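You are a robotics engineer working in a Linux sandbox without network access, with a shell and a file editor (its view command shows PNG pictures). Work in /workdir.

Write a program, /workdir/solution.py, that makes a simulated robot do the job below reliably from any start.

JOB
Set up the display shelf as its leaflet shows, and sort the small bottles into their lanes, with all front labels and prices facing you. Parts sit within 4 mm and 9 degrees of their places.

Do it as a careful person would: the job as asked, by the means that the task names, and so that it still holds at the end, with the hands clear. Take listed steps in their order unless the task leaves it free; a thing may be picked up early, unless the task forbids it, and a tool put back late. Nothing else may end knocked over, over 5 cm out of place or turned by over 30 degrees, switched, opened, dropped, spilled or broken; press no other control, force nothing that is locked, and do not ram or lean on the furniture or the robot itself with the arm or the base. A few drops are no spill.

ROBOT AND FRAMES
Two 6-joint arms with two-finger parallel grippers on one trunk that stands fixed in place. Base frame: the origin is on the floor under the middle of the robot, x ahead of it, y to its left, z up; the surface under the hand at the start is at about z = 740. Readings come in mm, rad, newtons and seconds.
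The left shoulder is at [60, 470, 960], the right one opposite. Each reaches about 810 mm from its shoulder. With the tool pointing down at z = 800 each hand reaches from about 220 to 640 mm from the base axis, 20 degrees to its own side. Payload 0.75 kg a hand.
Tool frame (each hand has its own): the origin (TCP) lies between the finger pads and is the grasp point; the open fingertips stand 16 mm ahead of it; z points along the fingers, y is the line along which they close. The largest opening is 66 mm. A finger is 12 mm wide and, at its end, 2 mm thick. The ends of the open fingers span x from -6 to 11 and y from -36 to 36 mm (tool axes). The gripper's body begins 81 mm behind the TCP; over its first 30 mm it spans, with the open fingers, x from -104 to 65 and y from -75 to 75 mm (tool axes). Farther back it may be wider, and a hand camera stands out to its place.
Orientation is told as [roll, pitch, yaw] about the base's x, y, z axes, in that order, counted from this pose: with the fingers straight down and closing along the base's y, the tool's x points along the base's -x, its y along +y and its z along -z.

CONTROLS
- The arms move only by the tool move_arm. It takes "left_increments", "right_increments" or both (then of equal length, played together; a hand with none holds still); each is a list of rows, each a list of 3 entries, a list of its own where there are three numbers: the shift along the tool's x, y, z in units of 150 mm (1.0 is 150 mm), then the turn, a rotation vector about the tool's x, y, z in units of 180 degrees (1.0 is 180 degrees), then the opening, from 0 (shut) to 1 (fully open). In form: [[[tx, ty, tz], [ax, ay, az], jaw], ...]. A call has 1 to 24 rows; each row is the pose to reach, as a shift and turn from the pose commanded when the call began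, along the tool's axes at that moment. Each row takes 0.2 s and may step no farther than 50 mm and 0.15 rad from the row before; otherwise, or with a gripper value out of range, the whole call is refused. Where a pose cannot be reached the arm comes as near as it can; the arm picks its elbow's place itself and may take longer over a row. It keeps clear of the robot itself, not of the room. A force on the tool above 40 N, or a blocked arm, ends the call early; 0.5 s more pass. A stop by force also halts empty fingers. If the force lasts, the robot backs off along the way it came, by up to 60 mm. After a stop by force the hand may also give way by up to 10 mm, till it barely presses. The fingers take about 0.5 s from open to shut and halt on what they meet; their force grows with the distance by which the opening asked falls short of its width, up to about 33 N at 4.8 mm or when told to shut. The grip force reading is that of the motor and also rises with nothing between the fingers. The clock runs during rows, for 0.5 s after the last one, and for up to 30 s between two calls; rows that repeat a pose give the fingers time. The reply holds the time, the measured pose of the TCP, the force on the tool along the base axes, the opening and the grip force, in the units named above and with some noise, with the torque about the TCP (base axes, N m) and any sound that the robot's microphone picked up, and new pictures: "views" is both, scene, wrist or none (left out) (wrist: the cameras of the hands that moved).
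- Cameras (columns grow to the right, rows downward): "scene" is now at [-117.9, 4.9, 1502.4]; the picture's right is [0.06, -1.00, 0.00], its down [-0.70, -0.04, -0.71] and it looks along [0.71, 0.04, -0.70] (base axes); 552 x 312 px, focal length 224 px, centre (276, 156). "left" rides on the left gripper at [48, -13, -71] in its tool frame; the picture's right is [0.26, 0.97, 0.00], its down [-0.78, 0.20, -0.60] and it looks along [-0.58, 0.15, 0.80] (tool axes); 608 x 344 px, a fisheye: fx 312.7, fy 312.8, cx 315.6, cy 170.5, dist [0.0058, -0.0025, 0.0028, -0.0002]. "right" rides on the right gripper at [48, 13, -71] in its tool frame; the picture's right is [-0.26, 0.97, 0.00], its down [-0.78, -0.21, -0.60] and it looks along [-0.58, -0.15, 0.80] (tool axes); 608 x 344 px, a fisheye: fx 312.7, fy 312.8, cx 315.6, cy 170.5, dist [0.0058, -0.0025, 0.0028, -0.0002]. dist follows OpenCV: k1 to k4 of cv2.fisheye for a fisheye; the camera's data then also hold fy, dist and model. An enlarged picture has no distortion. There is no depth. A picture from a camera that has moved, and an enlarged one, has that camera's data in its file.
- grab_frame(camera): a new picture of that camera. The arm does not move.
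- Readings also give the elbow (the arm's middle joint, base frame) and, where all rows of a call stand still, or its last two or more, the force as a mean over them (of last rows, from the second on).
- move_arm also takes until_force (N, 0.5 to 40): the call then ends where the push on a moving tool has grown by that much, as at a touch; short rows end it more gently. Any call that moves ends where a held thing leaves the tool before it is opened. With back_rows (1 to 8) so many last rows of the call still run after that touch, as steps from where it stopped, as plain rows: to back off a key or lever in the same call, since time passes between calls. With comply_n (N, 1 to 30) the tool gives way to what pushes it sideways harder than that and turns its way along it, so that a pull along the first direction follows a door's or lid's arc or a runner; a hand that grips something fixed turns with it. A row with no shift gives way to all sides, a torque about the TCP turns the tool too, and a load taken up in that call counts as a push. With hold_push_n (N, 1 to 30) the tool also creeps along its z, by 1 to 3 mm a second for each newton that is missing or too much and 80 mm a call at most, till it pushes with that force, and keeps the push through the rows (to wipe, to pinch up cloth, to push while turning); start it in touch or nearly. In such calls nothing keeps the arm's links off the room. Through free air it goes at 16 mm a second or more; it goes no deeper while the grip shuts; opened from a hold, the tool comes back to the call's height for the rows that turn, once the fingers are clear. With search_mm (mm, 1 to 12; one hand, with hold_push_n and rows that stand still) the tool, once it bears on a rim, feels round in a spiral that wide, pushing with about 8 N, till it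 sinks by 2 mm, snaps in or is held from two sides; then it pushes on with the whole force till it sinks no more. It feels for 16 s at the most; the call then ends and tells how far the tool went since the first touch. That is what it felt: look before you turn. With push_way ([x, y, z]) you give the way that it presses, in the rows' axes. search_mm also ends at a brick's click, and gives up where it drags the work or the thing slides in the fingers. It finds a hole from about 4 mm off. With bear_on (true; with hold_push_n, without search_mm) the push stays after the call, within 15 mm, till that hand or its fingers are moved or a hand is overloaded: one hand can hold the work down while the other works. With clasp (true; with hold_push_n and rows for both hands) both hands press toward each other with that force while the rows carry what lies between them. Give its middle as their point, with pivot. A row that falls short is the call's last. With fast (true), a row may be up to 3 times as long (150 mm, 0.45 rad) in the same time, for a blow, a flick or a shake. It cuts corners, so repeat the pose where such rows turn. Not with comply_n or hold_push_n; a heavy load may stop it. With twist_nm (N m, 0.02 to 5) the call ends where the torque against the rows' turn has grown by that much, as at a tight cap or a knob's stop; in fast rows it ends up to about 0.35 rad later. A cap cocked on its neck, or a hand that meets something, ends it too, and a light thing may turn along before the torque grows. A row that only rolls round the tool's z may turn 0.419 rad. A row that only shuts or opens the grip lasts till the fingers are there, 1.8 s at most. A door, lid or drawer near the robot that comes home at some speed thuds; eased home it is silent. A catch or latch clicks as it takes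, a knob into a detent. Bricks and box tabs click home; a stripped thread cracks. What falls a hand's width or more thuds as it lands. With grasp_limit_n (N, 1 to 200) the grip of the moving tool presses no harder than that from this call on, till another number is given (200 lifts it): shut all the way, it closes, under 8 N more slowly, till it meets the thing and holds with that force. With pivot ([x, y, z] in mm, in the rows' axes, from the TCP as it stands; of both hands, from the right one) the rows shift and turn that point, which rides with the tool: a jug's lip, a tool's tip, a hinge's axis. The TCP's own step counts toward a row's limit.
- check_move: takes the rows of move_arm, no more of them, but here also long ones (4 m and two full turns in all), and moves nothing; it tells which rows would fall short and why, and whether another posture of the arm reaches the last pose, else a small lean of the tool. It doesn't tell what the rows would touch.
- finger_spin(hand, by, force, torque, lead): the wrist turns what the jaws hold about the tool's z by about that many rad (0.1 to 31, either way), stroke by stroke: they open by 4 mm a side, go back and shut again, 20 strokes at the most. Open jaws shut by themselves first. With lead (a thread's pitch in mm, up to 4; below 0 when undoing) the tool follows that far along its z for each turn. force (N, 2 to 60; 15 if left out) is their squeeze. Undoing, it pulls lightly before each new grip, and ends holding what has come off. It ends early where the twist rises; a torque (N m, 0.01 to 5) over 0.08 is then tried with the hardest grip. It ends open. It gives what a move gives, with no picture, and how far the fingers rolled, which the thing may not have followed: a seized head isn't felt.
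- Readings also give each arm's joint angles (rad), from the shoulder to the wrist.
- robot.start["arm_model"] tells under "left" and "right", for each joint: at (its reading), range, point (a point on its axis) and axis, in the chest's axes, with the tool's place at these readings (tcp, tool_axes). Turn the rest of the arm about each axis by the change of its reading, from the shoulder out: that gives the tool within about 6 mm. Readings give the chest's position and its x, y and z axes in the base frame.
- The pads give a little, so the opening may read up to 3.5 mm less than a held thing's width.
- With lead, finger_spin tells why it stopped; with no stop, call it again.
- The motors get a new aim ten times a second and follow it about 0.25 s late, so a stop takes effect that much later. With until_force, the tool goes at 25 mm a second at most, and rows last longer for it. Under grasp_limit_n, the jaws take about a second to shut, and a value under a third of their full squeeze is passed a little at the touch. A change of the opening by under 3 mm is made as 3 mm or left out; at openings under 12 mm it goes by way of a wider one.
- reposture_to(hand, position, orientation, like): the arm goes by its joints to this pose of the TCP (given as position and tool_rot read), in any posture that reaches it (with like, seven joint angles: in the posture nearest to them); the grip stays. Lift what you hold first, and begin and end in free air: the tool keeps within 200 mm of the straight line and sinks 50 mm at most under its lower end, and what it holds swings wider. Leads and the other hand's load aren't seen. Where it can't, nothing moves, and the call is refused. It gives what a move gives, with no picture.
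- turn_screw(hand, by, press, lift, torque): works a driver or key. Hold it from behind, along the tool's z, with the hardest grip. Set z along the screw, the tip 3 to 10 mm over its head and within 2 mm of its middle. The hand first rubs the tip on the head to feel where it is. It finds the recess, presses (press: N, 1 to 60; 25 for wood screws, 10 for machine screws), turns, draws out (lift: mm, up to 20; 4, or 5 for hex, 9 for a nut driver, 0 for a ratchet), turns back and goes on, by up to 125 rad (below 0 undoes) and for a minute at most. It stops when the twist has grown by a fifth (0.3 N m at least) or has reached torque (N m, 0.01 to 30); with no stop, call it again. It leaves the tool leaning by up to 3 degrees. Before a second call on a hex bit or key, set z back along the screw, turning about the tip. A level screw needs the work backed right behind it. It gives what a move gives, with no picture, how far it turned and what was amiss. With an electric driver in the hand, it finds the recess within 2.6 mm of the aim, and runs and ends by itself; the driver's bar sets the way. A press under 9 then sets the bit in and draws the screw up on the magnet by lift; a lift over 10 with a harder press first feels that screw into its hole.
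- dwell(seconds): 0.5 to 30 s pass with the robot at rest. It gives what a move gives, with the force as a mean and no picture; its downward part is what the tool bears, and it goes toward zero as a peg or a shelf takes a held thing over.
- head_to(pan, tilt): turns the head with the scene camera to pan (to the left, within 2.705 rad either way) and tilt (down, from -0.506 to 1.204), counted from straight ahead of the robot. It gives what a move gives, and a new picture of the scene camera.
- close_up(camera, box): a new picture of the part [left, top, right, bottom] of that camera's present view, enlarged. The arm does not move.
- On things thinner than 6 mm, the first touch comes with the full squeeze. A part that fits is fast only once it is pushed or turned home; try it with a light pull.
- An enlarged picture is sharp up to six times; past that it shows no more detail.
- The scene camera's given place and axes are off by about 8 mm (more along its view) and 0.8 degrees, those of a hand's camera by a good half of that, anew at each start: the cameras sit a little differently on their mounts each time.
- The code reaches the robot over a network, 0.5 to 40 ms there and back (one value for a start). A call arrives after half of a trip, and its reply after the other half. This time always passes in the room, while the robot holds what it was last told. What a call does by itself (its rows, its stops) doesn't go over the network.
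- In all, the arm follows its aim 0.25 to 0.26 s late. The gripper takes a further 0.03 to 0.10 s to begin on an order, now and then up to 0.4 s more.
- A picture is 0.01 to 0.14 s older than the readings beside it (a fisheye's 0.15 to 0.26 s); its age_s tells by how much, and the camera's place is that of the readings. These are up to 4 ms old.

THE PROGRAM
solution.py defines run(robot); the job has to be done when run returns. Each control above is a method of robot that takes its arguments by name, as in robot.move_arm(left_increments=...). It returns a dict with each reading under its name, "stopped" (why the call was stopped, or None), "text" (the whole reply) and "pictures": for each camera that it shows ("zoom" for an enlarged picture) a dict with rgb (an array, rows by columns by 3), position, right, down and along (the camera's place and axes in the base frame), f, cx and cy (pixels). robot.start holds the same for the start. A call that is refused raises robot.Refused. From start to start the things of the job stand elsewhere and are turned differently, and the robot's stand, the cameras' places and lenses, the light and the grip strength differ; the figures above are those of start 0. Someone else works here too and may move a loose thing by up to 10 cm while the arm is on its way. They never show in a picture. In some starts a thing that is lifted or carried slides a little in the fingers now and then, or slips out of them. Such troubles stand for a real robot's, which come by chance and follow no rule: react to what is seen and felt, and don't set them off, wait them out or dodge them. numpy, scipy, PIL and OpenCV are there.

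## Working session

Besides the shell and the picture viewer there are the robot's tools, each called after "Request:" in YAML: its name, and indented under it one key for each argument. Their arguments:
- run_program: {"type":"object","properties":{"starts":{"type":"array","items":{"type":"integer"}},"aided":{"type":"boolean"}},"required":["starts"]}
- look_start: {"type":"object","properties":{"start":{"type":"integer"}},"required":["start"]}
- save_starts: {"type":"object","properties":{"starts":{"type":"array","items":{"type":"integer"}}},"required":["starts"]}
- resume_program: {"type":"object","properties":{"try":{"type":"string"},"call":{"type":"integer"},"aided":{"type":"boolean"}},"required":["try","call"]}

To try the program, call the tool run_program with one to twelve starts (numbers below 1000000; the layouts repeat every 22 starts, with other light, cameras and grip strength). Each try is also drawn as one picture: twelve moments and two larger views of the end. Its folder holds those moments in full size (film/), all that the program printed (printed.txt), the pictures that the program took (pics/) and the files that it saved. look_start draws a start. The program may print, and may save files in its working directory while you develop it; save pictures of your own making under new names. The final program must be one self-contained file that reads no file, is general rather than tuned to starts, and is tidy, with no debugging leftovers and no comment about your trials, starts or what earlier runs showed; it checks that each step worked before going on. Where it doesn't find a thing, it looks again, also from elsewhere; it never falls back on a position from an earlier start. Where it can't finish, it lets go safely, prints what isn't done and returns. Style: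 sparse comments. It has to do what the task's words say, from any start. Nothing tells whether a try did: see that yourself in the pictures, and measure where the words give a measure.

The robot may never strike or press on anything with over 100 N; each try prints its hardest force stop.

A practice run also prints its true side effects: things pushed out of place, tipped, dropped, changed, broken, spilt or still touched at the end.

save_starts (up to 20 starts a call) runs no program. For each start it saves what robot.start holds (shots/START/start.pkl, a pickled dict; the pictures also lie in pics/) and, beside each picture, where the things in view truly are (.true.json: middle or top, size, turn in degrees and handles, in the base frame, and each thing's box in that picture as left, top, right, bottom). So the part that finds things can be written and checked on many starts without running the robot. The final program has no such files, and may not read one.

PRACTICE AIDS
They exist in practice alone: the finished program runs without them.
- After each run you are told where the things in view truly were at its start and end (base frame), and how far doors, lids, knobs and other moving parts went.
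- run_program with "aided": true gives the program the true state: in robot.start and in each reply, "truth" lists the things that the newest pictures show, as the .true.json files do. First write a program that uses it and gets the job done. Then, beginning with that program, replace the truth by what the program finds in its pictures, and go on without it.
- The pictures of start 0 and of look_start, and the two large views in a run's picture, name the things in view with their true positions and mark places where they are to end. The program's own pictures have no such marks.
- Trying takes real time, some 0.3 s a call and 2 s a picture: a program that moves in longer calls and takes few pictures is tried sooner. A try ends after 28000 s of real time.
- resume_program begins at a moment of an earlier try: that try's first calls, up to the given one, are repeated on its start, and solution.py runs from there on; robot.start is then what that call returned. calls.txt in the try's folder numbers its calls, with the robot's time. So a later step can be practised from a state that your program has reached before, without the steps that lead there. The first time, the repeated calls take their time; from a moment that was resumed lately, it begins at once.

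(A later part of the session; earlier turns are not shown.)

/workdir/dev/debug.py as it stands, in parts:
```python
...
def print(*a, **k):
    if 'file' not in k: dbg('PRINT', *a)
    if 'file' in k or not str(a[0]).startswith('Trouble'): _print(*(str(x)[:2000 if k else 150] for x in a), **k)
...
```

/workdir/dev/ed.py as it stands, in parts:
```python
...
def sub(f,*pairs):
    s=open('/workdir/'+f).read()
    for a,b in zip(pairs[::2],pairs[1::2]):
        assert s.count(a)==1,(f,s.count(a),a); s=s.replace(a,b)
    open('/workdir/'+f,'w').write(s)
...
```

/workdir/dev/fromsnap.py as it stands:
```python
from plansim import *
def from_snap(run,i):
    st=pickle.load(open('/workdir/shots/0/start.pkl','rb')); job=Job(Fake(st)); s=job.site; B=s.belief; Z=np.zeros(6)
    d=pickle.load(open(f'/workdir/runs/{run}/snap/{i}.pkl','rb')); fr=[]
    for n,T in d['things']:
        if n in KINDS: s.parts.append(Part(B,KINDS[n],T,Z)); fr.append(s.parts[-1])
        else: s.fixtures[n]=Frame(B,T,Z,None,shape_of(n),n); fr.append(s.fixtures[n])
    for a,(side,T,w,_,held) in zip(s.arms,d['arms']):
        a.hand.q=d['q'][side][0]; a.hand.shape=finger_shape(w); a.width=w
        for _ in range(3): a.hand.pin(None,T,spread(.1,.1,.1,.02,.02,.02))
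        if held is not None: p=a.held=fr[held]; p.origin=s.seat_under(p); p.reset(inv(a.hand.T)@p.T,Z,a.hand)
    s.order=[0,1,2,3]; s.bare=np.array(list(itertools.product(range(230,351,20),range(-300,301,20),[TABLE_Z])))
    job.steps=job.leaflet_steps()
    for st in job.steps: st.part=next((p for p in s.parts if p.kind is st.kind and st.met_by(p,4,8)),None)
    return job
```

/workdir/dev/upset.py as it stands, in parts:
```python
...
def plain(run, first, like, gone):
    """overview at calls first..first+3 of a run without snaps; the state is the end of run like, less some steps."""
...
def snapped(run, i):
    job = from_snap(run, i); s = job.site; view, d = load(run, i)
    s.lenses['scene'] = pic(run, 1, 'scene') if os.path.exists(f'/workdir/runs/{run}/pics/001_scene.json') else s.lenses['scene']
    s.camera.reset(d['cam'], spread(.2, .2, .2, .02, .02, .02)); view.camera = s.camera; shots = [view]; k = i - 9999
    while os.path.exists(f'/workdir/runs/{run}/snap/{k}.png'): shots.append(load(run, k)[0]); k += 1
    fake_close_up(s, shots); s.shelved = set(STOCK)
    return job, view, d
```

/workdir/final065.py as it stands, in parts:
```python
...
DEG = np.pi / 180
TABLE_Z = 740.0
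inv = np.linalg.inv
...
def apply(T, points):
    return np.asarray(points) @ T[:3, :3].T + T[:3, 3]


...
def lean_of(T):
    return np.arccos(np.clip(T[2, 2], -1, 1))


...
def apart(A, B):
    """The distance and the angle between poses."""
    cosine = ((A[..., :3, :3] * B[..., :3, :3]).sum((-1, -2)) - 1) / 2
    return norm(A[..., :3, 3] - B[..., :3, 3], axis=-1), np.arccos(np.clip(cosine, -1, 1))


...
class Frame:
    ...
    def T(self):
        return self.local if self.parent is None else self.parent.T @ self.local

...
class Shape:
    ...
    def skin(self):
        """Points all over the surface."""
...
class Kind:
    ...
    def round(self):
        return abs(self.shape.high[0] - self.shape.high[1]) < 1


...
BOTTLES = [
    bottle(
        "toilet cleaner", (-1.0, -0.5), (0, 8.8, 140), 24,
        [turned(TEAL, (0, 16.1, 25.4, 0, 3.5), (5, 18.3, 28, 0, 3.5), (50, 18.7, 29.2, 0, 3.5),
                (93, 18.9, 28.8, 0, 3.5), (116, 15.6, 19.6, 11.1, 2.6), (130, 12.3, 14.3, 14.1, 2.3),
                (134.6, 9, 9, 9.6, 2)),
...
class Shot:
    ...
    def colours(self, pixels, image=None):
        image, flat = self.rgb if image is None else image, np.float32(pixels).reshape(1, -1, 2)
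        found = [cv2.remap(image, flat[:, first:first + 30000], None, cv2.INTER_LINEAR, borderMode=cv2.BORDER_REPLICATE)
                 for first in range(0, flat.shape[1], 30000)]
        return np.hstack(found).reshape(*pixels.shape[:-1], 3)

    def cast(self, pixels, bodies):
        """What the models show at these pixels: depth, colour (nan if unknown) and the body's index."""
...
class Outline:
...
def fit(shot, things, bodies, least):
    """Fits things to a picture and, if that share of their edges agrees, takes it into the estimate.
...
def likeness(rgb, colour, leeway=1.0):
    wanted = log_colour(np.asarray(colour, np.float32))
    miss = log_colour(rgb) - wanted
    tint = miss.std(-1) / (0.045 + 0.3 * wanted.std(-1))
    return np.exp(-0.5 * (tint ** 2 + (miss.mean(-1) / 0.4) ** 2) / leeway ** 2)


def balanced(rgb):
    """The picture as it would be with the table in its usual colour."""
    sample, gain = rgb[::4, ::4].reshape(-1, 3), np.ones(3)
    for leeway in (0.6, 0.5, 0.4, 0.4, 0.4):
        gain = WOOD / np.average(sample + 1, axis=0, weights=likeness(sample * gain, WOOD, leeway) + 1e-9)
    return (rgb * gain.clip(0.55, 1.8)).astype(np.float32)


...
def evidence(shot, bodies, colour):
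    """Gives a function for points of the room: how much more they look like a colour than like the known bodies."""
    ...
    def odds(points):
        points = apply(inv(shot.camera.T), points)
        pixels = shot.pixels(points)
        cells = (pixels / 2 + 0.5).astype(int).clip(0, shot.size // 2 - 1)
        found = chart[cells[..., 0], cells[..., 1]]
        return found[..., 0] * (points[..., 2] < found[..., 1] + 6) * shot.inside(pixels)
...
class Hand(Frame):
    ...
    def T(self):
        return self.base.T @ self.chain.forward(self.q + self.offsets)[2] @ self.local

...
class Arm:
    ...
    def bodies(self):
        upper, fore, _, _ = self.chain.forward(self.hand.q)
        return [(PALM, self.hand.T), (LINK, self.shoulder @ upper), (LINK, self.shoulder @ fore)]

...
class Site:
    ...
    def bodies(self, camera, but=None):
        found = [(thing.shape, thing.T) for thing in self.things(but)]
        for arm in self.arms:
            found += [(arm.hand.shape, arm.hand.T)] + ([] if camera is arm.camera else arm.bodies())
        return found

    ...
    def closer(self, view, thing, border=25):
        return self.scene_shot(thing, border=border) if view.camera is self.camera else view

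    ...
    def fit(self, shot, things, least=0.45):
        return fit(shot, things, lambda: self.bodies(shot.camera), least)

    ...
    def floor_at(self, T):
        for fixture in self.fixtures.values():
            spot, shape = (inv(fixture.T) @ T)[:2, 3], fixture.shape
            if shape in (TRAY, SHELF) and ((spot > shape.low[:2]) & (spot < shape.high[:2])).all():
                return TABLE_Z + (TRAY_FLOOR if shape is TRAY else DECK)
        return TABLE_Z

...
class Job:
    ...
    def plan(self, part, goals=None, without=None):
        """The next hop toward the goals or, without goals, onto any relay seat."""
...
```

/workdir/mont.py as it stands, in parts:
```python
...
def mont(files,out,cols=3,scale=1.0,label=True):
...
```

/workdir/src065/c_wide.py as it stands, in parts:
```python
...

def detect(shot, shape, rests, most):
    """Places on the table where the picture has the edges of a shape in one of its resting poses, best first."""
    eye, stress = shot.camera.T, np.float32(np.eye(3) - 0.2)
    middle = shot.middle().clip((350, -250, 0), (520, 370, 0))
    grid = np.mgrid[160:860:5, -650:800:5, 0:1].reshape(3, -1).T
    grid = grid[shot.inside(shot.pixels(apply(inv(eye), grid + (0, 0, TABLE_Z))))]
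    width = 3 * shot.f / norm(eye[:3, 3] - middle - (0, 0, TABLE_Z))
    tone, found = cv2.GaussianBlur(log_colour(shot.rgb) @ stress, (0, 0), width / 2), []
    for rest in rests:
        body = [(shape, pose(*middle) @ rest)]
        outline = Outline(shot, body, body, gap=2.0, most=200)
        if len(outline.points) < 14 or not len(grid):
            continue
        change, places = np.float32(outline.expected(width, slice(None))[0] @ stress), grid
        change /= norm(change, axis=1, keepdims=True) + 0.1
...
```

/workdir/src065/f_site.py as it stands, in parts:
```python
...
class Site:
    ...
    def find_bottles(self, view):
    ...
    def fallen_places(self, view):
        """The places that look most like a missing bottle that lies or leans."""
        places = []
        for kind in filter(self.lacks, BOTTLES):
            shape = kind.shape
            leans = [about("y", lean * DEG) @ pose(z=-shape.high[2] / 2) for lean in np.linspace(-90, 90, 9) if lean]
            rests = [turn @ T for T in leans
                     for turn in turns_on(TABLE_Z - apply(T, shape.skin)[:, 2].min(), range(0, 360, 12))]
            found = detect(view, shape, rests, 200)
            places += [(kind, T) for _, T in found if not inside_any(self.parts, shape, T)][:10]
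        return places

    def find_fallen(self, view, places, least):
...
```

```bash
cd /workdir/dev; cat > ev1.py <<'EOF'
from upset import *
for run in sys.argv[1:]:
    ids = sorted(int(f[:-4]) for f in os.listdir(f'/workdir/runs/{run}/snap') if f.endswith('.pkl') and len(f) == 9)[1:]
    seen = []
    for i in ids:
        try: job, view, d = snapped(run, i)
        except Exception as e: print(run, i, 'ERR', repr(e)[:60]); continue
        s = job.site; out = []
        for p in [p for p in s.parts if not p.kind.flat and (lean_of(p.T) > 4 * DEG or s.floor_at(p.T) == TABLE_Z)]:
            if any(apart(p.T, T)[0] < 15 for T in seen): continue
            seen.append(p.T); odds = evidence(view, s.bodies(view.camera, p), p.shape.lofts[0][1]); v = odds(apply(p.T, p.shape.skin))
            out.append('%s %s lean %.0f ev %.2f p75 %.2f sh %.2f' % (p.name[:5], p.T[:2, 3].round(), lean_of(p.T) / DEG, v.mean(), np.percentile(v, 75), s.fit(s.closer(view, p), [p]) or 0))
        if out: print(run, i, ' | '.join(out))
EOF
python3 ev1.py 018_start145 019_start168 019_start174 022_start165 022_start177 022_start181 023_start220 023_start223 > /tmp/a.txt 2>&1 & python3 ev1.py 030_start243 035_start261 037_start265 051_start308 051_start312 051_start320 060_start18 > /tmp/b.txt 2>&1; wait; cat /tmp/a.txt /tmp/b.txt | cut -c1-250; ls ../runs | sed -n '/^038/,/^054/p' | tr '\n' ' '
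```

```text
035_start261 10514 toile [286.  11.] lean 0 ev 0.01 p75 0.16 sh 0.63
051_start308 10573 toile [288. -11.] lean 0 ev -0.19 p75 0.11 sh 0.81
060_start18 10138 floor [291. 161.] lean 0 ev -0.33 p75 -0.08 sh 0.88
038_start266 038_start267 038_start276 038_start279 038_start282 038_start286 039_start290 039_start291 039_start293 039_start295 039_start297 039_start299 040_start290 041_start290 042_start290 043_start290 044_start290 045_start290 046_start290 047_start290 048_start290 049_start290 050_start290 051_start301 051_start308 051_start312 051_start320 052_start312 053_start312 054_start0 
```

```bash
cd /workdir/dev; python3 - <<'EOF'
from upset import *
ims=[]
for run,i in (('051_start308',10573),('060_start18',10138)):
    job,view,d=snapped(run,i); s=job.site
    p=[p for p in s.parts if not p.kind.flat and s.floor_at(p.T)==TABLE_Z][0]
    bodies=s.bodies(view.camera,p)
    pixels = 2 * np.indices(view.size // 2).transpose(1, 2, 0)
    depth, known, _ = view.cast(pixels.reshape(-1, 2), bodies)
    B=balanced(view.smooth); seen = view.colours(pixels, B).reshape(-1, 3)
    alike = np.max([likeness(seen, light * np.array(p.shape.lofts[0][1])) for light in (0.55, 1)], 0)
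    lk=np.nan_to_num(likeness(seen, known), nan=0.8)
    sh=pixels.shape[:2]
    ims+= [cv2.resize(B.clip(0,255).astype(np.uint8),sh), np.nan_to_num(known).reshape(*sh,3).transpose(1,0,2).astype(np.uint8).copy(), (255*np.dstack([alike.reshape(sh).T,lk.reshape(sh).T,0*lk.reshape(sh).T])).astype(np.uint8)]
    px=view.pixels(apply(inv(view.camera.T)@p.T,p.shape.skin[::9]))/2
    for u,v in px: ims[-1][int(v),int(u)]=(0,0,255)
mont(ims,'/workdir/m.png',3)
EOF
```

```text
(no output)
```

View /workdir/m.png

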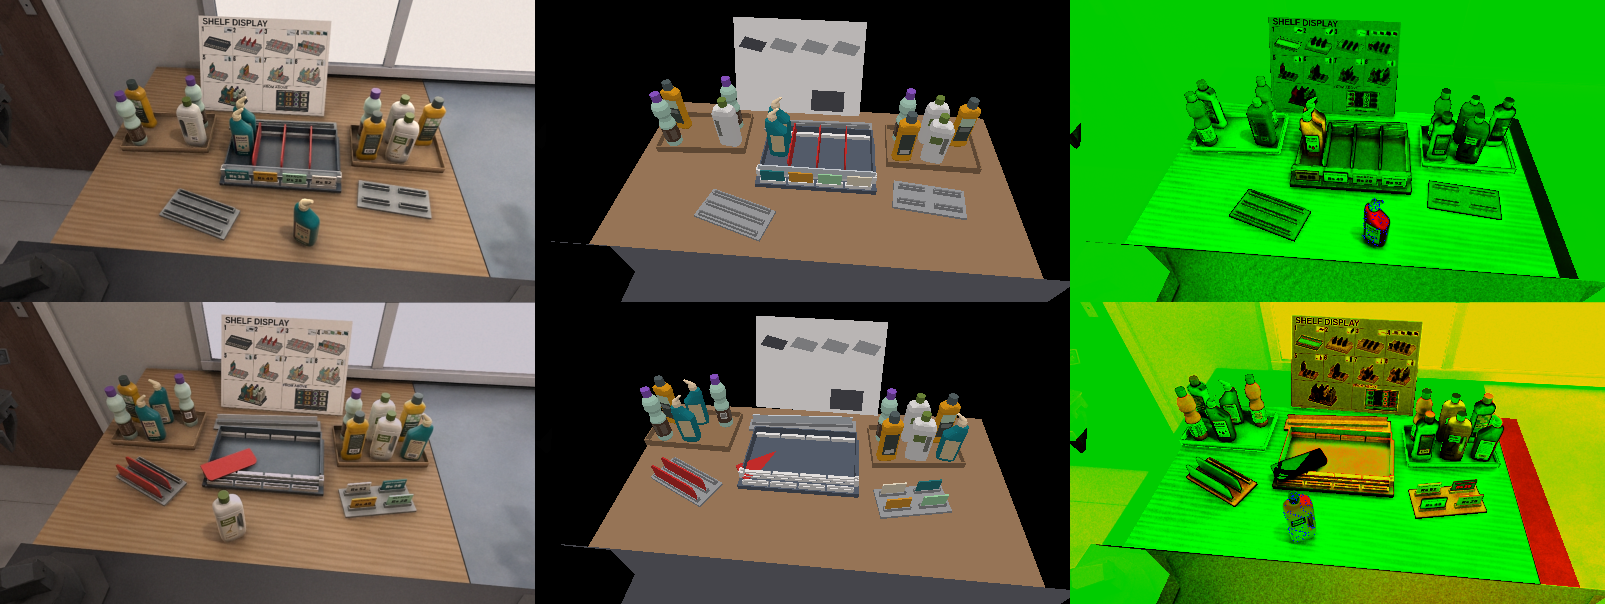

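```bash
cd /workdir; python3 - <<'EOF'
import sys; sys.path.insert(0,'dev')
from ed import *
sub('src/c_wide.py', '''def detect(shot, shape, rests, most):
    """Places on the table where the picture has the edges of a shape in one of its resting poses, best first."""
''', '''def detect(shot, shape, rests, most, screens=()):
    """Places on the table where the picture has the edges of a shape in one of its resting poses, best first.

    Places that lie behind one of the screening bodies are left out.
    """
''', '''    width = 3 * shot.f''', '''    if screens and len(grid):
        sights = apply(inv(eye), grid + (0, 0, TABLE_Z + 60))
        grid = grid[shot.cast(shot.pixels(sights), screens)[0] > sights[:, 2]]
    width = 3 * shot.f''')
sub('src/f_site.py', '''            found = detect(view, shape, rests, 200)
''', '''            found = detect(view, shape, rests, 200, self.bodies(view.camera))
''')
EOF
./build.sh; cd dev; cat > ev2.py <<'EOF'
from upset import *
for first in map(int, sys.argv[1:]):
    job,view=plain('067_start389',first,'051_start301',[19]); s=job.site; kind=BOTTLES[3]
    t=time.time(); places=s.fallen_places(view); print('%.0fs'%(time.time()-t))
    for k,T in places:
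        n=len(s.parts); s.find_fallen(view,[(k,T)],0.6); p=s.parts[n:] 
        print(apply(T,(0,0,80)).round(), round(lean_of(T)/DEG), [(apply(q.T,(0,0,80)).round(), round(lean_of(q.T)/DEG), round(s.fit(s.closer(view,q),[q]) or 0,2)) for q in p])
        if p and first>1200:
            t=time.time(); h=job.plan(p[0],[job.steps[19].seat]); print('   plan',h and (h.arm.side,round(h.cost,1),h.end is not None and h.end[:3,3].round()),'%.0fs'%(time.time()-t))
        del s.parts[n:]
    n=len(s.parts); s.find_bottles(view); print('standing',[(q.T[:3,3].round(), round(s.fit(s.closer(view,q),[q]) or 0,2)) for q in s.parts[n:]])
EOF
python3 ev2.py 1132 > /tmp/a.txt 2>&1 & python3 ev2.py 1331 > /tmp/b.txt 2>&1; wait; cat /tmp/a.txt /tmp/b.txt
```

```text
2449 solution.py
14s
[648.  27. 806.] 45 []
[664. 125. 806.] 45 []
[418. 142. 806.] 45 []
[694.  30. 806.] 45 []
[769. 195. 806.] 45 []
[364. -10. 806.] 45 []
[424. 177. 806.] 45 []
[ 850. -415.  760.] 90 []
[637.  38. 806.] 45 []
[322.  -5. 819.] 23 []
standing [(array([288.,  -5., 740.]), np.float64(0.9))]
13s
[636.  43. 760.] 90 []
[ 790. -411.  786.] 68 []
[664. 114. 806.] 45 []
[694.  24. 806.] 45 []
[671. 205. 760.] 90 []
[701.  48. 760.] 90 []
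[418. 172. 806.] 45 [(array([418., 168., 805.]), 46, np.float64(0.63))]
   plan ('left', np.float64(0.8), False) 2s
[418. 142. 806.] 45 []
[661. 120. 760.] 90 []
[631. 203. 786.] 68 []
standing []
```

```bash
cd /workdir; ls; wc -l src/*.py; diff final065.py solution.py
```

```text
all.txt
build.sh
crop.py
cv.sh
dev
ev.sh
f.png
final039.py
final058.py
final065.py
fl.sh
last.sh
m.png
m038.png
m2.png
mont.py
pics
runs
rv.sh
seg.sh
shots
solution.py
src
src039
src058
src065
start0
sum.sh
zz.sh
   276 src/a_geom.py
   163 src/b_models.py
    36 src/b_products.py
   266 src/c_vision.py
   101 src/c_wide.py
   224 src/d_kin.py
   376 src/e_plan.py
   412 src/f_site.py
   595 src/g_job.py
  2449 total
761,762c761,765
< def detect(shot, shape, rests, most):
<     """Places on the table where the picture has the edges of a shape in one of its resting poses, best first."""
---
> def detect(shot, shape, rests, most, screens=()):
>     """Places on the table where the picture has the edges of a shape in one of its resting poses, best first.
> 
>     Places that lie behind one of the screening bodies are left out.
>     """
766a770,772
>     if screens and len(grid):
>         sights = apply(inv(eye), grid + (0, 0, TABLE_Z + 60))
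>         grid = grid[shot.cast(shot.pixels(sights), screens)[0] > sights[:, 2]]
1785c1791
<             found = detect(view, shape, rests, 200)
---
>             found = detect(view, shape, rests, 200, self.bodies(view.camera))
```

```bash
cd /workdir; cat src/f_site.py
```

```text
# ---------------------------------------------------------------- what stands where

UPRIGHT = spread(1, 1, 0.02, 0.005, 0.005, 1)
SLOT_PLAY, BOTTLE_PLAY = spread(0.7, 0.7, 0.2, 0.1, 3, 0.6), spread(300, 300, 0.3, 0.1, 0.1, 300)
SLOT_APPROACH, TABLE_APPROACH = [(0, 0, 30), (0, 0, 17)], [(0, 0, 30), (0, 0, 6)]
LANE_APPROACH = [(-25, -10, 75), (-5, 0, 66), (-5, 0, 19), (0, 0, 17), (0, 0, 4)]
SHELF_SLOTS = {
    "divider stand": ([pose(DIVIDER_X, y - LANE / 2, DECK) @ about("z", np.pi / 2) for y in LANES[:-1]],
                      [(-5, 0, 46), (-4, 0, 16), (-0.5, 0, 15)]),
    "guard stand": ([pose(0, 0, DECK)], [(-3, 0, 72), (-1, 0, 42), (0, 0, 29)]),
    "ticket stand": ([pose(TICKET_X, y, DECK) for y in LANES], SLOT_APPROACH)}
ROUND_TURNS = np.arange(-180, 180, 1.5) * DEG


class Part(Frame):
    """A loose thing of the job. Its doubt is how unsure the turn of a round one is.

    It is astray from its falling till it is gripped again.
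    """

    def __init__(self, belief, kind, local, sigma, parent=None):
        super().__init__(belief, local, sigma, parent, kind.shape, kind.name)
        self.kind, self.doubt, self.origin, self.astray = kind, np.pi, None, False

    @property
    def held(self):
        return isinstance(self.parent, Hand)

    @property
    def fallen(self):
        return not self.held and lean_of(self.T) > (25 if self.kind.flat else 16) * DEG


def turns_on(z, degrees):
    return [pose(z=z) @ about("z", angle * DEG) for angle in degrees]


def half_turn(shape, axis):
    return pose(z=shape.high[2] / 2) @ about(axis, np.pi) @ pose(z=-shape.high[2] / 2)


def inside_any(things, shape, T):
    middle = apply(T, shape.corners.mean(0))
    spots = [(apply(inv(thing.T), middle), thing.shape) for thing in things]
    return any(((spot > other.low - 8) & (spot < other.high + 8)).all() for spot, other in spots)


class Site:
    """The estimate of the work place, and the looks that keep it up to date."""

    def __init__(self, robot):
        self.robot, self.belief = robot, Belief()
        self.arms = [Arm(robot, side, self.belief) for side in ("left", "right")]
        self.lenses = dict(robot.start["pictures"], **robot.head_to(pan=0.08, tilt=0.82)["pictures"])
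        self.camera = Frame(self.belief, camera_pose(self.lenses["scene"]), spread(6, 6, 10, 0.6, 0.6, 0.6),
                            name="scene")
        self.platform = Frame(self.belief, pose(z=TABLE_Z), UPRIGHT * (9, 1, 1, 1, 1, 0.7), None, PLATFORM, "platform")
        self.fixtures, self.parts = {"platform": self.platform}, []
        self.order, self.bare, self.shelved, self.lost = None, [], set(), {}

    def things(self, *but):
        return [thing for thing in [*self.fixtures.values(), *self.parts] if thing not in but]

    def bodies(self, camera, but=None):
        found = [(thing.shape, thing.T) for thing in self.things(but)]
        for arm in self.arms:
            found += [(arm.hand.shape, arm.hand.T)] + ([] if camera is arm.camera else arm.bodies())
        return found

    def landmarks(self):
        return [fixture for name, fixture in self.fixtures.items() if name == "shelf" or name in STANDS]

    def lacks(self, kind):
        return STOCK.count(kind) - sum(part.kind is kind for part in self.parts)

    def forget(self, part):
        """Gives up a part's estimate, unless it is in a hand. The last place of one that is astray is kept."""
        if not part.held:
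            self.parts.remove(part)
            if part.astray:
                self.lost[part.kind] = part.T[:2, 3]

    def slots(self, kind):
        """The seats that take a kind of plate: those of the shelf, from the left, then those of its stand."""
        name = next(name for name in STANDS if kind in STANDS[name][2])
        places, approach = SHELF_SLOTS[name]
        seats = [Seat(self.fixtures.get("shelf"), place, approach, SLOT_PLAY) for place in places]
        seats += [Seat(self.fixtures.get(name), pose(x, y, STAND_FLOOR), SLOT_APPROACH, SLOT_PLAY)
                  for x, y in STANDS[name][3]]
        return [seat for seat in seats if seat.holder]

    def seat_under(self, part):
        if not part.kind.flat:
            return Seat(part.parent, part.local, TABLE_APPROACH, BOTTLE_PLAY)
        seats = [seat.turned(angle) for seat in self.slots(part.kind) for angle in (0, np.pi)]
        return min(seats, key=lambda seat: np.dot((1, 20), apart(seat.T, part.T)))

    def is_free(self, T, but=None):
        return all(apart(part.T, T)[0] > 15 for part in self.parts if part is not but)

    def close_up(self, camera, box):
        picture = self.robot.close_up(camera=camera.name, box=[int(round(side)) for side in box])["pictures"]["zoom"]
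        return Shot(picture, camera)

    def scene_box(self, points):
        whole = Shot(self.lenses["scene"], self.camera)
        pixels = whole.pixels(apply(inv(self.camera.T), points))
        size = whole.size * np.clip((np.ptp(pixels, axis=0) / whole.size).max(), 1 / 6, 1)
        return np.clip((pixels.min(0) + pixels.max(0) - size) / 2, 0, whole.size - size), size

    def scene_shot(self, *things, border=12):
        points = np.vstack([apply(thing.T, thing.shape.skin[::3]) for thing in things])
        corner, size = self.scene_box(np.vstack([points + border, points - border]))
        self.camera.loosen(spread(0.08, 0.08, 0.15, 0.006, 0.006, 0.006))
        return self.close_up(self.camera, np.r_[corner, corner + size])

    def closer(self, view, thing, border=25):
        return self.scene_shot(thing, border=border) if view.camera is self.camera else view

    def hand_shot(self, arm):
        """A wide view past the fingers; the pause lets the camera's delay pass."""
        time.sleep(0.25)
        lens = self.lenses[arm.side]
        box = np.array([-0.74, -0.32, 0.74, -0.14]) * lens["f"] + 2 * [lens["cx"], lens["cy"]]
        return self.close_up(arm.camera, box)

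    def hand_look(self, arm):
        """A hand's picture, after it has corrected that hand's pose by the landmarks in it."""
        shot = self.hand_shot(arm)
        if self.landmarks():
            self.fit(shot, self.landmarks(), 0.55)
        return shot

    def overview(self):
        """One picture of the whole table, joined from four enlarged ones."""
        corner, size = self.scene_box(np.array(list(itertools.product((300, 760), (-480, 660), (720, 930)))))
        tiles = [self.close_up(self.camera, np.r_[corner + size * 0.49 * at, corner + size * (0.51 + 0.49 * at)])
                 for at in np.array([(0, 0), (1, 0), (0, 1), (1, 1)])]
        first = tiles[0]
        joined = np.full((*(first.size[::-1] * 1.94).astype(int), 3), np.nan, np.float32)
        for tile in tiles:
            scale = first.f / tile.f
            placed = cv2.warpAffine(tile.rgb, np.c_[np.eye(2) * scale, first.centre - tile.centre * scale],
                                    joined.shape[1::-1], borderValue=3 * [np.nan])
            both = np.isfinite(joined + placed)
            joined = np.where(np.isnan(joined), placed * (joined[both].sum() + 1) / (placed[both].sum() + 1), joined)
        cx, cy = first.centre + 0.5
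        return Shot(dict(rgb=np.nan_to_num(joined), f=first.f, cx=cx, cy=cy), self.camera)

    def fit(self, shot, things, least=0.45):
        return fit(shot, things, lambda: self.bodies(shot.camera), least)

    def surface(self, shot, part):
        return shot.surface([(part.shape, part.T)] + self.bodies(shot.camera, part))

    def spot(self, shots, part, wider, centre=np.eye(4), least=0.45):
        """Fits a part to pictures, if need be ever farther from its estimate. None means that it is hidden."""
        before, best, kept, fallen = self.belief.save(), 0.0, None, part.fallen
        for reach, needed in ((0, least), (1, 0.55), (3, 0.6)):
            part.loosen(wider * reach, centre)
            shares = [share for share in [self.fit(shot, [part], 0.52) for shot in shots] if share is not None]
            if not reach:
                views = len(shares)
            if not views:
                return None
            share = sum(shares) / max(views, len(shares))
            if self.is_free(part.T, part) and (fallen or not part.fallen) and share > max(needed, best + 0.03 * reach):
                best, kept = share, self.belief.save()
            self.belief.restore(before)
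            if best > 0.92 - 0.2 * reach:
                break
        if kept:
            self.belief.restore(kept)
            for shot in shots if part.kind.round else []:
                self.read_label(shot, part)
        return bool(kept)

    def best_move(self, shots, part, moves):
        """Moves a part's estimate by that one of some moves after which it fits best, less the move's toll."""
        before = self.belief.save()
        outcomes = [(0.4 * len(shots), before)]
        for move, toll in moves:
            part.local = part.local @ move
            outcomes.append((sum(self.fit(shot, [part], 0.5) or 0 for shot in shots) - toll, self.belief.save()))
            self.belief.restore(before)
        self.belief.restore(max(outcomes, key=lambda outcome: outcome[0])[1])

    def read_label(self, shot, part):
        """Turns a round bottle's estimate as its label shows, weighed against what was known."""
        points, tone = self.surface(shot, part)
        square = (unit(points * (1, 1, 0)) * unit(apply(inv(part.T), shot.camera.T[:3, 3]) - points)).sum(1) > 0.2
        odds = label_odds(part.shape, points[square], tone[square], ROUND_TURNS)
        odds *= np.exp(-0.5 * (ROUND_TURNS / part.doubt) ** 2) + 1e-4
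        turn = ROUND_TURNS[odds.argmax()]
        part.move(about("z", turn))
        part.doubt = max(np.sqrt(np.average(2 - 2 * np.cos(ROUND_TURNS - turn), weights=odds)), 4 * DEG)

    def read_price(self, shot, ticket, axis):
        """Turns a ticket's estimate round an axis unless its printed side is where the picture has it."""
        points, tone = self.surface(shot, ticket)
        price = tone[(np.abs(points[:, 1:] - (0, 23.5)) < (24, 7.5)).all(1)].mean(1)
        if len(price) > 30 and (price.std() > 0.15) != (apply(inv(ticket.T), shot.camera.T[:3, 3])[0] < 0):
            ticket.move(half_turn(ticket.shape, axis))

    def search(self, view, upset=False):
        """Looks in a view for all that is not found yet; tells whether everything now is."""
        if "shelf" not in self.fixtures:
            self.find_fixture(view, "shelf", SHELF, range(-42, 43, 3))
        if "leaflet" not in self.fixtures:
            self.find_leaflet(view)
        places = self.fallen_places(view) if upset else []
        self.find_fallen(view, places, 0.75)
        self.find_bottles(view)
        self.find_fallen(view, places, 0.68)
        for name, (_, _, kinds, _) in STANDS.items():
            if any(map(self.lacks, kinds)):
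                self.find_stand(view, name)
                self.find_plates(view, kinds, self.fixtures.get(name))
                if self.shelved.intersection(kinds):
                    self.find_plates(view, kinds, self.fixtures["shelf"])
        if view.camera is self.camera:
            self.fit(view, [self.platform], 0.3)
            self.find_bare_table(view)
        elif upset:
            self.find_strays(view)
        self.lost = {kind: place for kind, place in self.lost.items() if self.lacks(kind)}
        return {"shelf", "leaflet"} <= set(self.fixtures) and not any(map(self.lacks, STOCK))

    def find_fixture(self, view, name, shape, degrees):
        """Adds a fixture at the best fitting of the places that look like it; gives the picture that confirms it."""
        places = [T for _, T in detect(view, shape, turns_on(TABLE_Z, degrees), 25)
                  if not inside_any(self.fixtures.values(), shape, T)]
        before, best = self.belief.save(), (0.3, None)
        fixture = self.fixtures[name] = Frame(self.belief, np.eye(4), UPRIGHT, None, shape, name)
        start = self.belief.save()
        for T in places[:6]:
            fixture.reset(T, UPRIGHT * (12, 12, 1, 1, 1, 6))
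            share = self.fit(view, [fixture], 0.3) or 0
            if share > best[0] + 0.05:
                best = share, self.belief.save()
            self.belief.restore(start)
        if best[1]:
            self.belief.restore(best[1])
            fixture.loosen(UPRIGHT)
            shot = self.closer(view, fixture)
            if (self.fit(shot, [fixture]) or 0) > 0.6:
                return shot
        del self.fixtures[name]
        return self.belief.restore(before)

    def find_leaflet(self, view):
        """Finds the leaflet, and reads the order of the lanes from its plan."""
        shot = self.find_fixture(view, "leaflet", LEAFLET, range(-30, 31, 3))
        if shot:
            page = inv(shot.camera.T) @ self.fixtures["leaflet"].T @ LEAFLET_PAGE
            cell = np.array([(0, y, z + row) for y in range(-8, 9) for z in range(-5, 6) for row in PLAN_ROWS])
            lanes = [shot.colours(shot.pixels(apply(page, cell + (0, y, 0)))).mean(0) for y in PLAN_LANES]
            tops = [np.average([colour for _, colour in kind.shape.lofts[:2]], 0, (3, 1)) for kind in BOTTLES]
            misses = log_colour(np.array(lanes))[:, None] - log_colour(np.array(tops))
            self.order = linear_sum_assignment(misses.var(2) + 0.1 * misses.mean(2) ** 2)[1]

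    def find_stand(self, view, name):
        """Searches for a stand, unless it still is where it was."""
        (_, _, kinds, slots), stand = STANDS[name], self.fixtures.get(name)
        if stand:
            if (self.fit(self.closer(view, stand), [stand]) or 1) > 0.4:
                return
            self.parts = [part for part in self.parts if part.parent is not stand]
            del self.fixtures[name]
        bare = stand_shape(*STANDS[name])
        plates = [loft for x, y in slots for loft in moved(kinds[0].shape.lofts, x, y, STAND_FLOOR)]
        full = self.lacks(kinds[0]) == len(slots)
        filled = Shape(*bare.lofts, *((rings, colour if full else None) for rings, colour in plates), slack=bare.slack)
        if self.find_fixture(view, name, filled, np.arange(-90, 90, 500 / bare.high[1])):
            self.fixtures[name].shape = bare

    def find_plates(self, view, kinds, holder):
        """Tries the missing ones of these kinds in a holder's free slots, matched to them by colour."""
        missing = [kind for kind in dict.fromkeys(kinds) if kind not in self.lost for _ in range(self.lacks(kind))]
        seats = [seat for seat in self.slots(kinds[0]) if seat.holder is holder and self.is_free(seat.T)]
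        shot = missing and seats and self.closer(view, holder, 55)
        while missing and seats:
            bodies = [(kinds[0].shape, seat.T) for seat in seats]
            faces = [shot.surface([body] + bodies + self.bodies(shot.camera)) for body in bodies]
            pairs = linear_sum_assignment([[colour_misfit(kind.shape, *face) for kind in missing] for face in faces])
            parts = [Part(self.belief, missing[k], seats[at].local, SLOT_PLAY, holder) for at, k in zip(*pairs)]
            seats = [seat for at, seat in enumerate(seats) if at not in pairs[0]]
            self.parts += parts
            for part in parts:
                if not self.spot([shot], part, SLOT_PLAY):
                    self.parts.remove(part)
                    continue
                missing.remove(part.kind)
                if part.kind in TICKETS:
                    self.read_price(shot, part, "z")

    def find_strays(self, view):
        """Looks for missing plates, however they lie, in a hand's picture from above and in one of the head."""
        x, y, _ = view.middle()
        spots = np.mgrid[x - 120:x + 210:4, y - 260:y + 260:4, TABLE_Z + 2:TABLE_Z + 62:4].reshape(3, -1).T
        corner, size = self.scene_box(spots)
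        for kind in (kind for kind in STOCK if kind.flat and self.lacks(kind)):
            shots = [view, self.close_up(self.camera, np.r_[corner, corner + size])]
            odds = [evidence(shot, self.bodies(shot.camera), kind.shape.lofts[0][1]) for shot in shots]
            turns = [np.eye(4), half_turn(kind.shape, "y")][:1 + (kind is DIVIDER)]
            poses = [T @ turn for T in stray_poses(shots, odds, kind.shape, spots) for turn in turns]
            part = self.try_part(view, kind, poses, spread(4, 4, 4, 4, 9, 4), 0.7, shots[1])
            if part and np.mean([np.percentile(seen(apply(part.T, kind.shape.skin)), 65) for seen in odds]) < 0.1:
                self.parts.remove(part)
            elif part:
                part.astray = True
                if kind in TICKETS:
                    facing = max(shots, key=lambda shot: abs(unit(apply(inv(part.T), shot.camera.T[:3, 3]))[0]))
                    self.read_price(facing, part, "y")

    def find_bottles(self, view):
        known, rests = len(self.parts), turns_on(TABLE_Z + TRAY_FLOOR, range(0, 360, 30))
        places = [(kind, *at) for kind in filter(self.lacks, BOTTLES) for at in detect(view, kind.shape, rests, 5)]
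        for least in (0.66, 0.56):
            for kind, _, T in sorted(places, key=lambda place: -place[1]):
                if self.lacks(kind) and not inside_any(self.parts, kind.shape, T):
                    poses = [T @ turn for turn in turns_on(0, (0,) if kind.round else range(0, 360, 60))]
                    self.try_part(view, kind, poses, spread(7, 7, 0.5, 0.02, 0.02, 1 if kind.round else 18), least)
        found = self.parts[known:]
        for part in found:
            group = [other for other in found if apart(other.T, part.T)[0] < 220]
            if len(group) > 4 and not inside_any(self.fixtures.values(), TRAY, part.T):
                feet = np.array([other.T[:2, 3] for other in group])
                across = np.linalg.svd(feet - feet.mean(0))[2][1]
                T = pose(*feet.mean(0), TABLE_Z) @ about("z", np.arctan2(across[1], across[0]))
                tray = Frame(self.belief, T, UPRIGHT * (5, 5, 1, 1, 1, 3), None, TRAY, f"tray {len(self.fixtures)}")
                self.fixtures[tray.name] = tray
                self.fit(self.closer(view, tray), [tray], 0.3)
        for part in found:
            self.parts.remove(part)
            turns = turns_on(self.floor_at(part.T) - part.T[2, 3], (0,) if part.kind.round else (0, 180))
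            self.try_part(view, part.kind, [part.T @ turn for turn in turns], spread(4, 4, 0.5, 0.02, 0.02, 6), 0.5)

    def fallen_places(self, view):
        """The places that look most like a missing bottle that lies or leans."""
        places = []
        for kind in filter(self.lacks, BOTTLES):
            shape = kind.shape
            leans = [about("y", lean * DEG) @ pose(z=-shape.high[2] / 2) for lean in np.linspace(-90, 90, 9) if lean]
            rests = [turn @ T for T in leans
                     for turn in turns_on(TABLE_Z - apply(T, shape.skin)[:, 2].min(), range(0, 360, 12))]
            found = detect(view, shape, rests, 200, self.bodies(view.camera))
            places += [(kind, T) for _, T in found if not inside_any(self.parts, shape, T)][:10]
        return places

    def find_fallen(self, view, places, least):
        for kind, T in places:
            if self.lacks(kind) and not inside_any(self.parts, kind.shape, T):
                poses = [T @ turn for turn in turns_on(0, (0,) if kind.round else range(0, 360, 90))]
                part = self.try_part(view, kind, poses, spread(9, 9, 9, 9, 9, 1 if kind.round else 20), least)
                if part and (lean_of(part.T) < 4 * DEG or self.mostly_hidden(view, part)):
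                    self.parts.remove(part)
                elif part:
                    part.astray = True
                    self.ground(part, view.camera.T[:3, 3])

    def mostly_hidden(self, view, part):
        return len(self.surface(view, part)[0]) < 0.25 * len(view.surface([(part.shape, part.T)])[0])

    def ground(self, part, eye):
        """Levels an estimate that is nearly level, and shifts it along the line of sight onto what is under it."""
        T, lean = part.T, lean_of(part.T)
        if 86 * DEG < lean < 95 * DEG:
            T = between(upright(T), T, [90 * DEG / lean])[0]
        poses = np.array([pose(*unit(eye - T[:3, 3]) * step) @ T for step in range(-10, 26)])
        clear = Relief(self.fixtures.values()).clears(poses, part.shape.skin, 0)
        part.reset(poses[clear.argmax()] if clear.any() else T, spread(0.5, 0.5, 0.5, 0.5, 0.5, 2))

    def floor_at(self, T):
        for fixture in self.fixtures.values():
            spot, shape = (inv(fixture.T) @ T)[:2, 3], fixture.shape
            if shape in (TRAY, SHELF) and ((spot > shape.low[:2]) & (spot < shape.high[:2])).all():
                return TABLE_Z + (TRAY_FLOOR if shape is TRAY else DECK)
        return TABLE_Z

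    def try_part(self, view, kind, poses, sigma, least, *other_views):
        """Adds a part at the best of some rough poses, if enough of its edges show there."""
        before = self.belief.save()
        part = Part(self.belief, kind, poses[0], sigma)
        self.parts.append(part)
        shot, outcomes = self.closer(view, part), []
        start = self.belief.save()
        for T in poses:
            part.reset(T, 0 * sigma)
            part.loosen(sigma, pose(z=kind.shape.high[2] / 2))
            share = np.mean([self.fit(picture, [part]) or 0 for picture in (shot, *other_views)])
            if share > least and not inside_any(self.parts[:-1], kind.shape, part.T):
                misfit = colour_misfit(kind.shape, *self.surface(shot, part))
                outcomes.append((share - 0.5 * misfit, self.belief.save()))
            self.belief.restore(start)
        if not outcomes:
            self.parts.remove(part)
            return self.belief.restore(before)
        self.belief.restore(max(outcomes, key=lambda outcome: outcome[0])[1])
        if kind.round:
            self.read_label(shot, part)
        return part

    def find_bare_table(self, view):
        """Places before the shelf that show the table's wood all round."""
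        places = np.array(list(itertools.product(range(230, 351, 20), range(-300, 301, 20), [TABLE_Z])))
        patch = np.array(list(itertools.product(range(-40, 41, 10), range(-40, 41, 10), [0])))
        pixels = view.pixels(apply(inv(view.camera.T), places[:, None] + patch))
        wood = likeness(view.colours(pixels, balanced(view.rgb)), WOOD) > 0.15
        self.bare = places[wood.mean(1) > 0.9]
```

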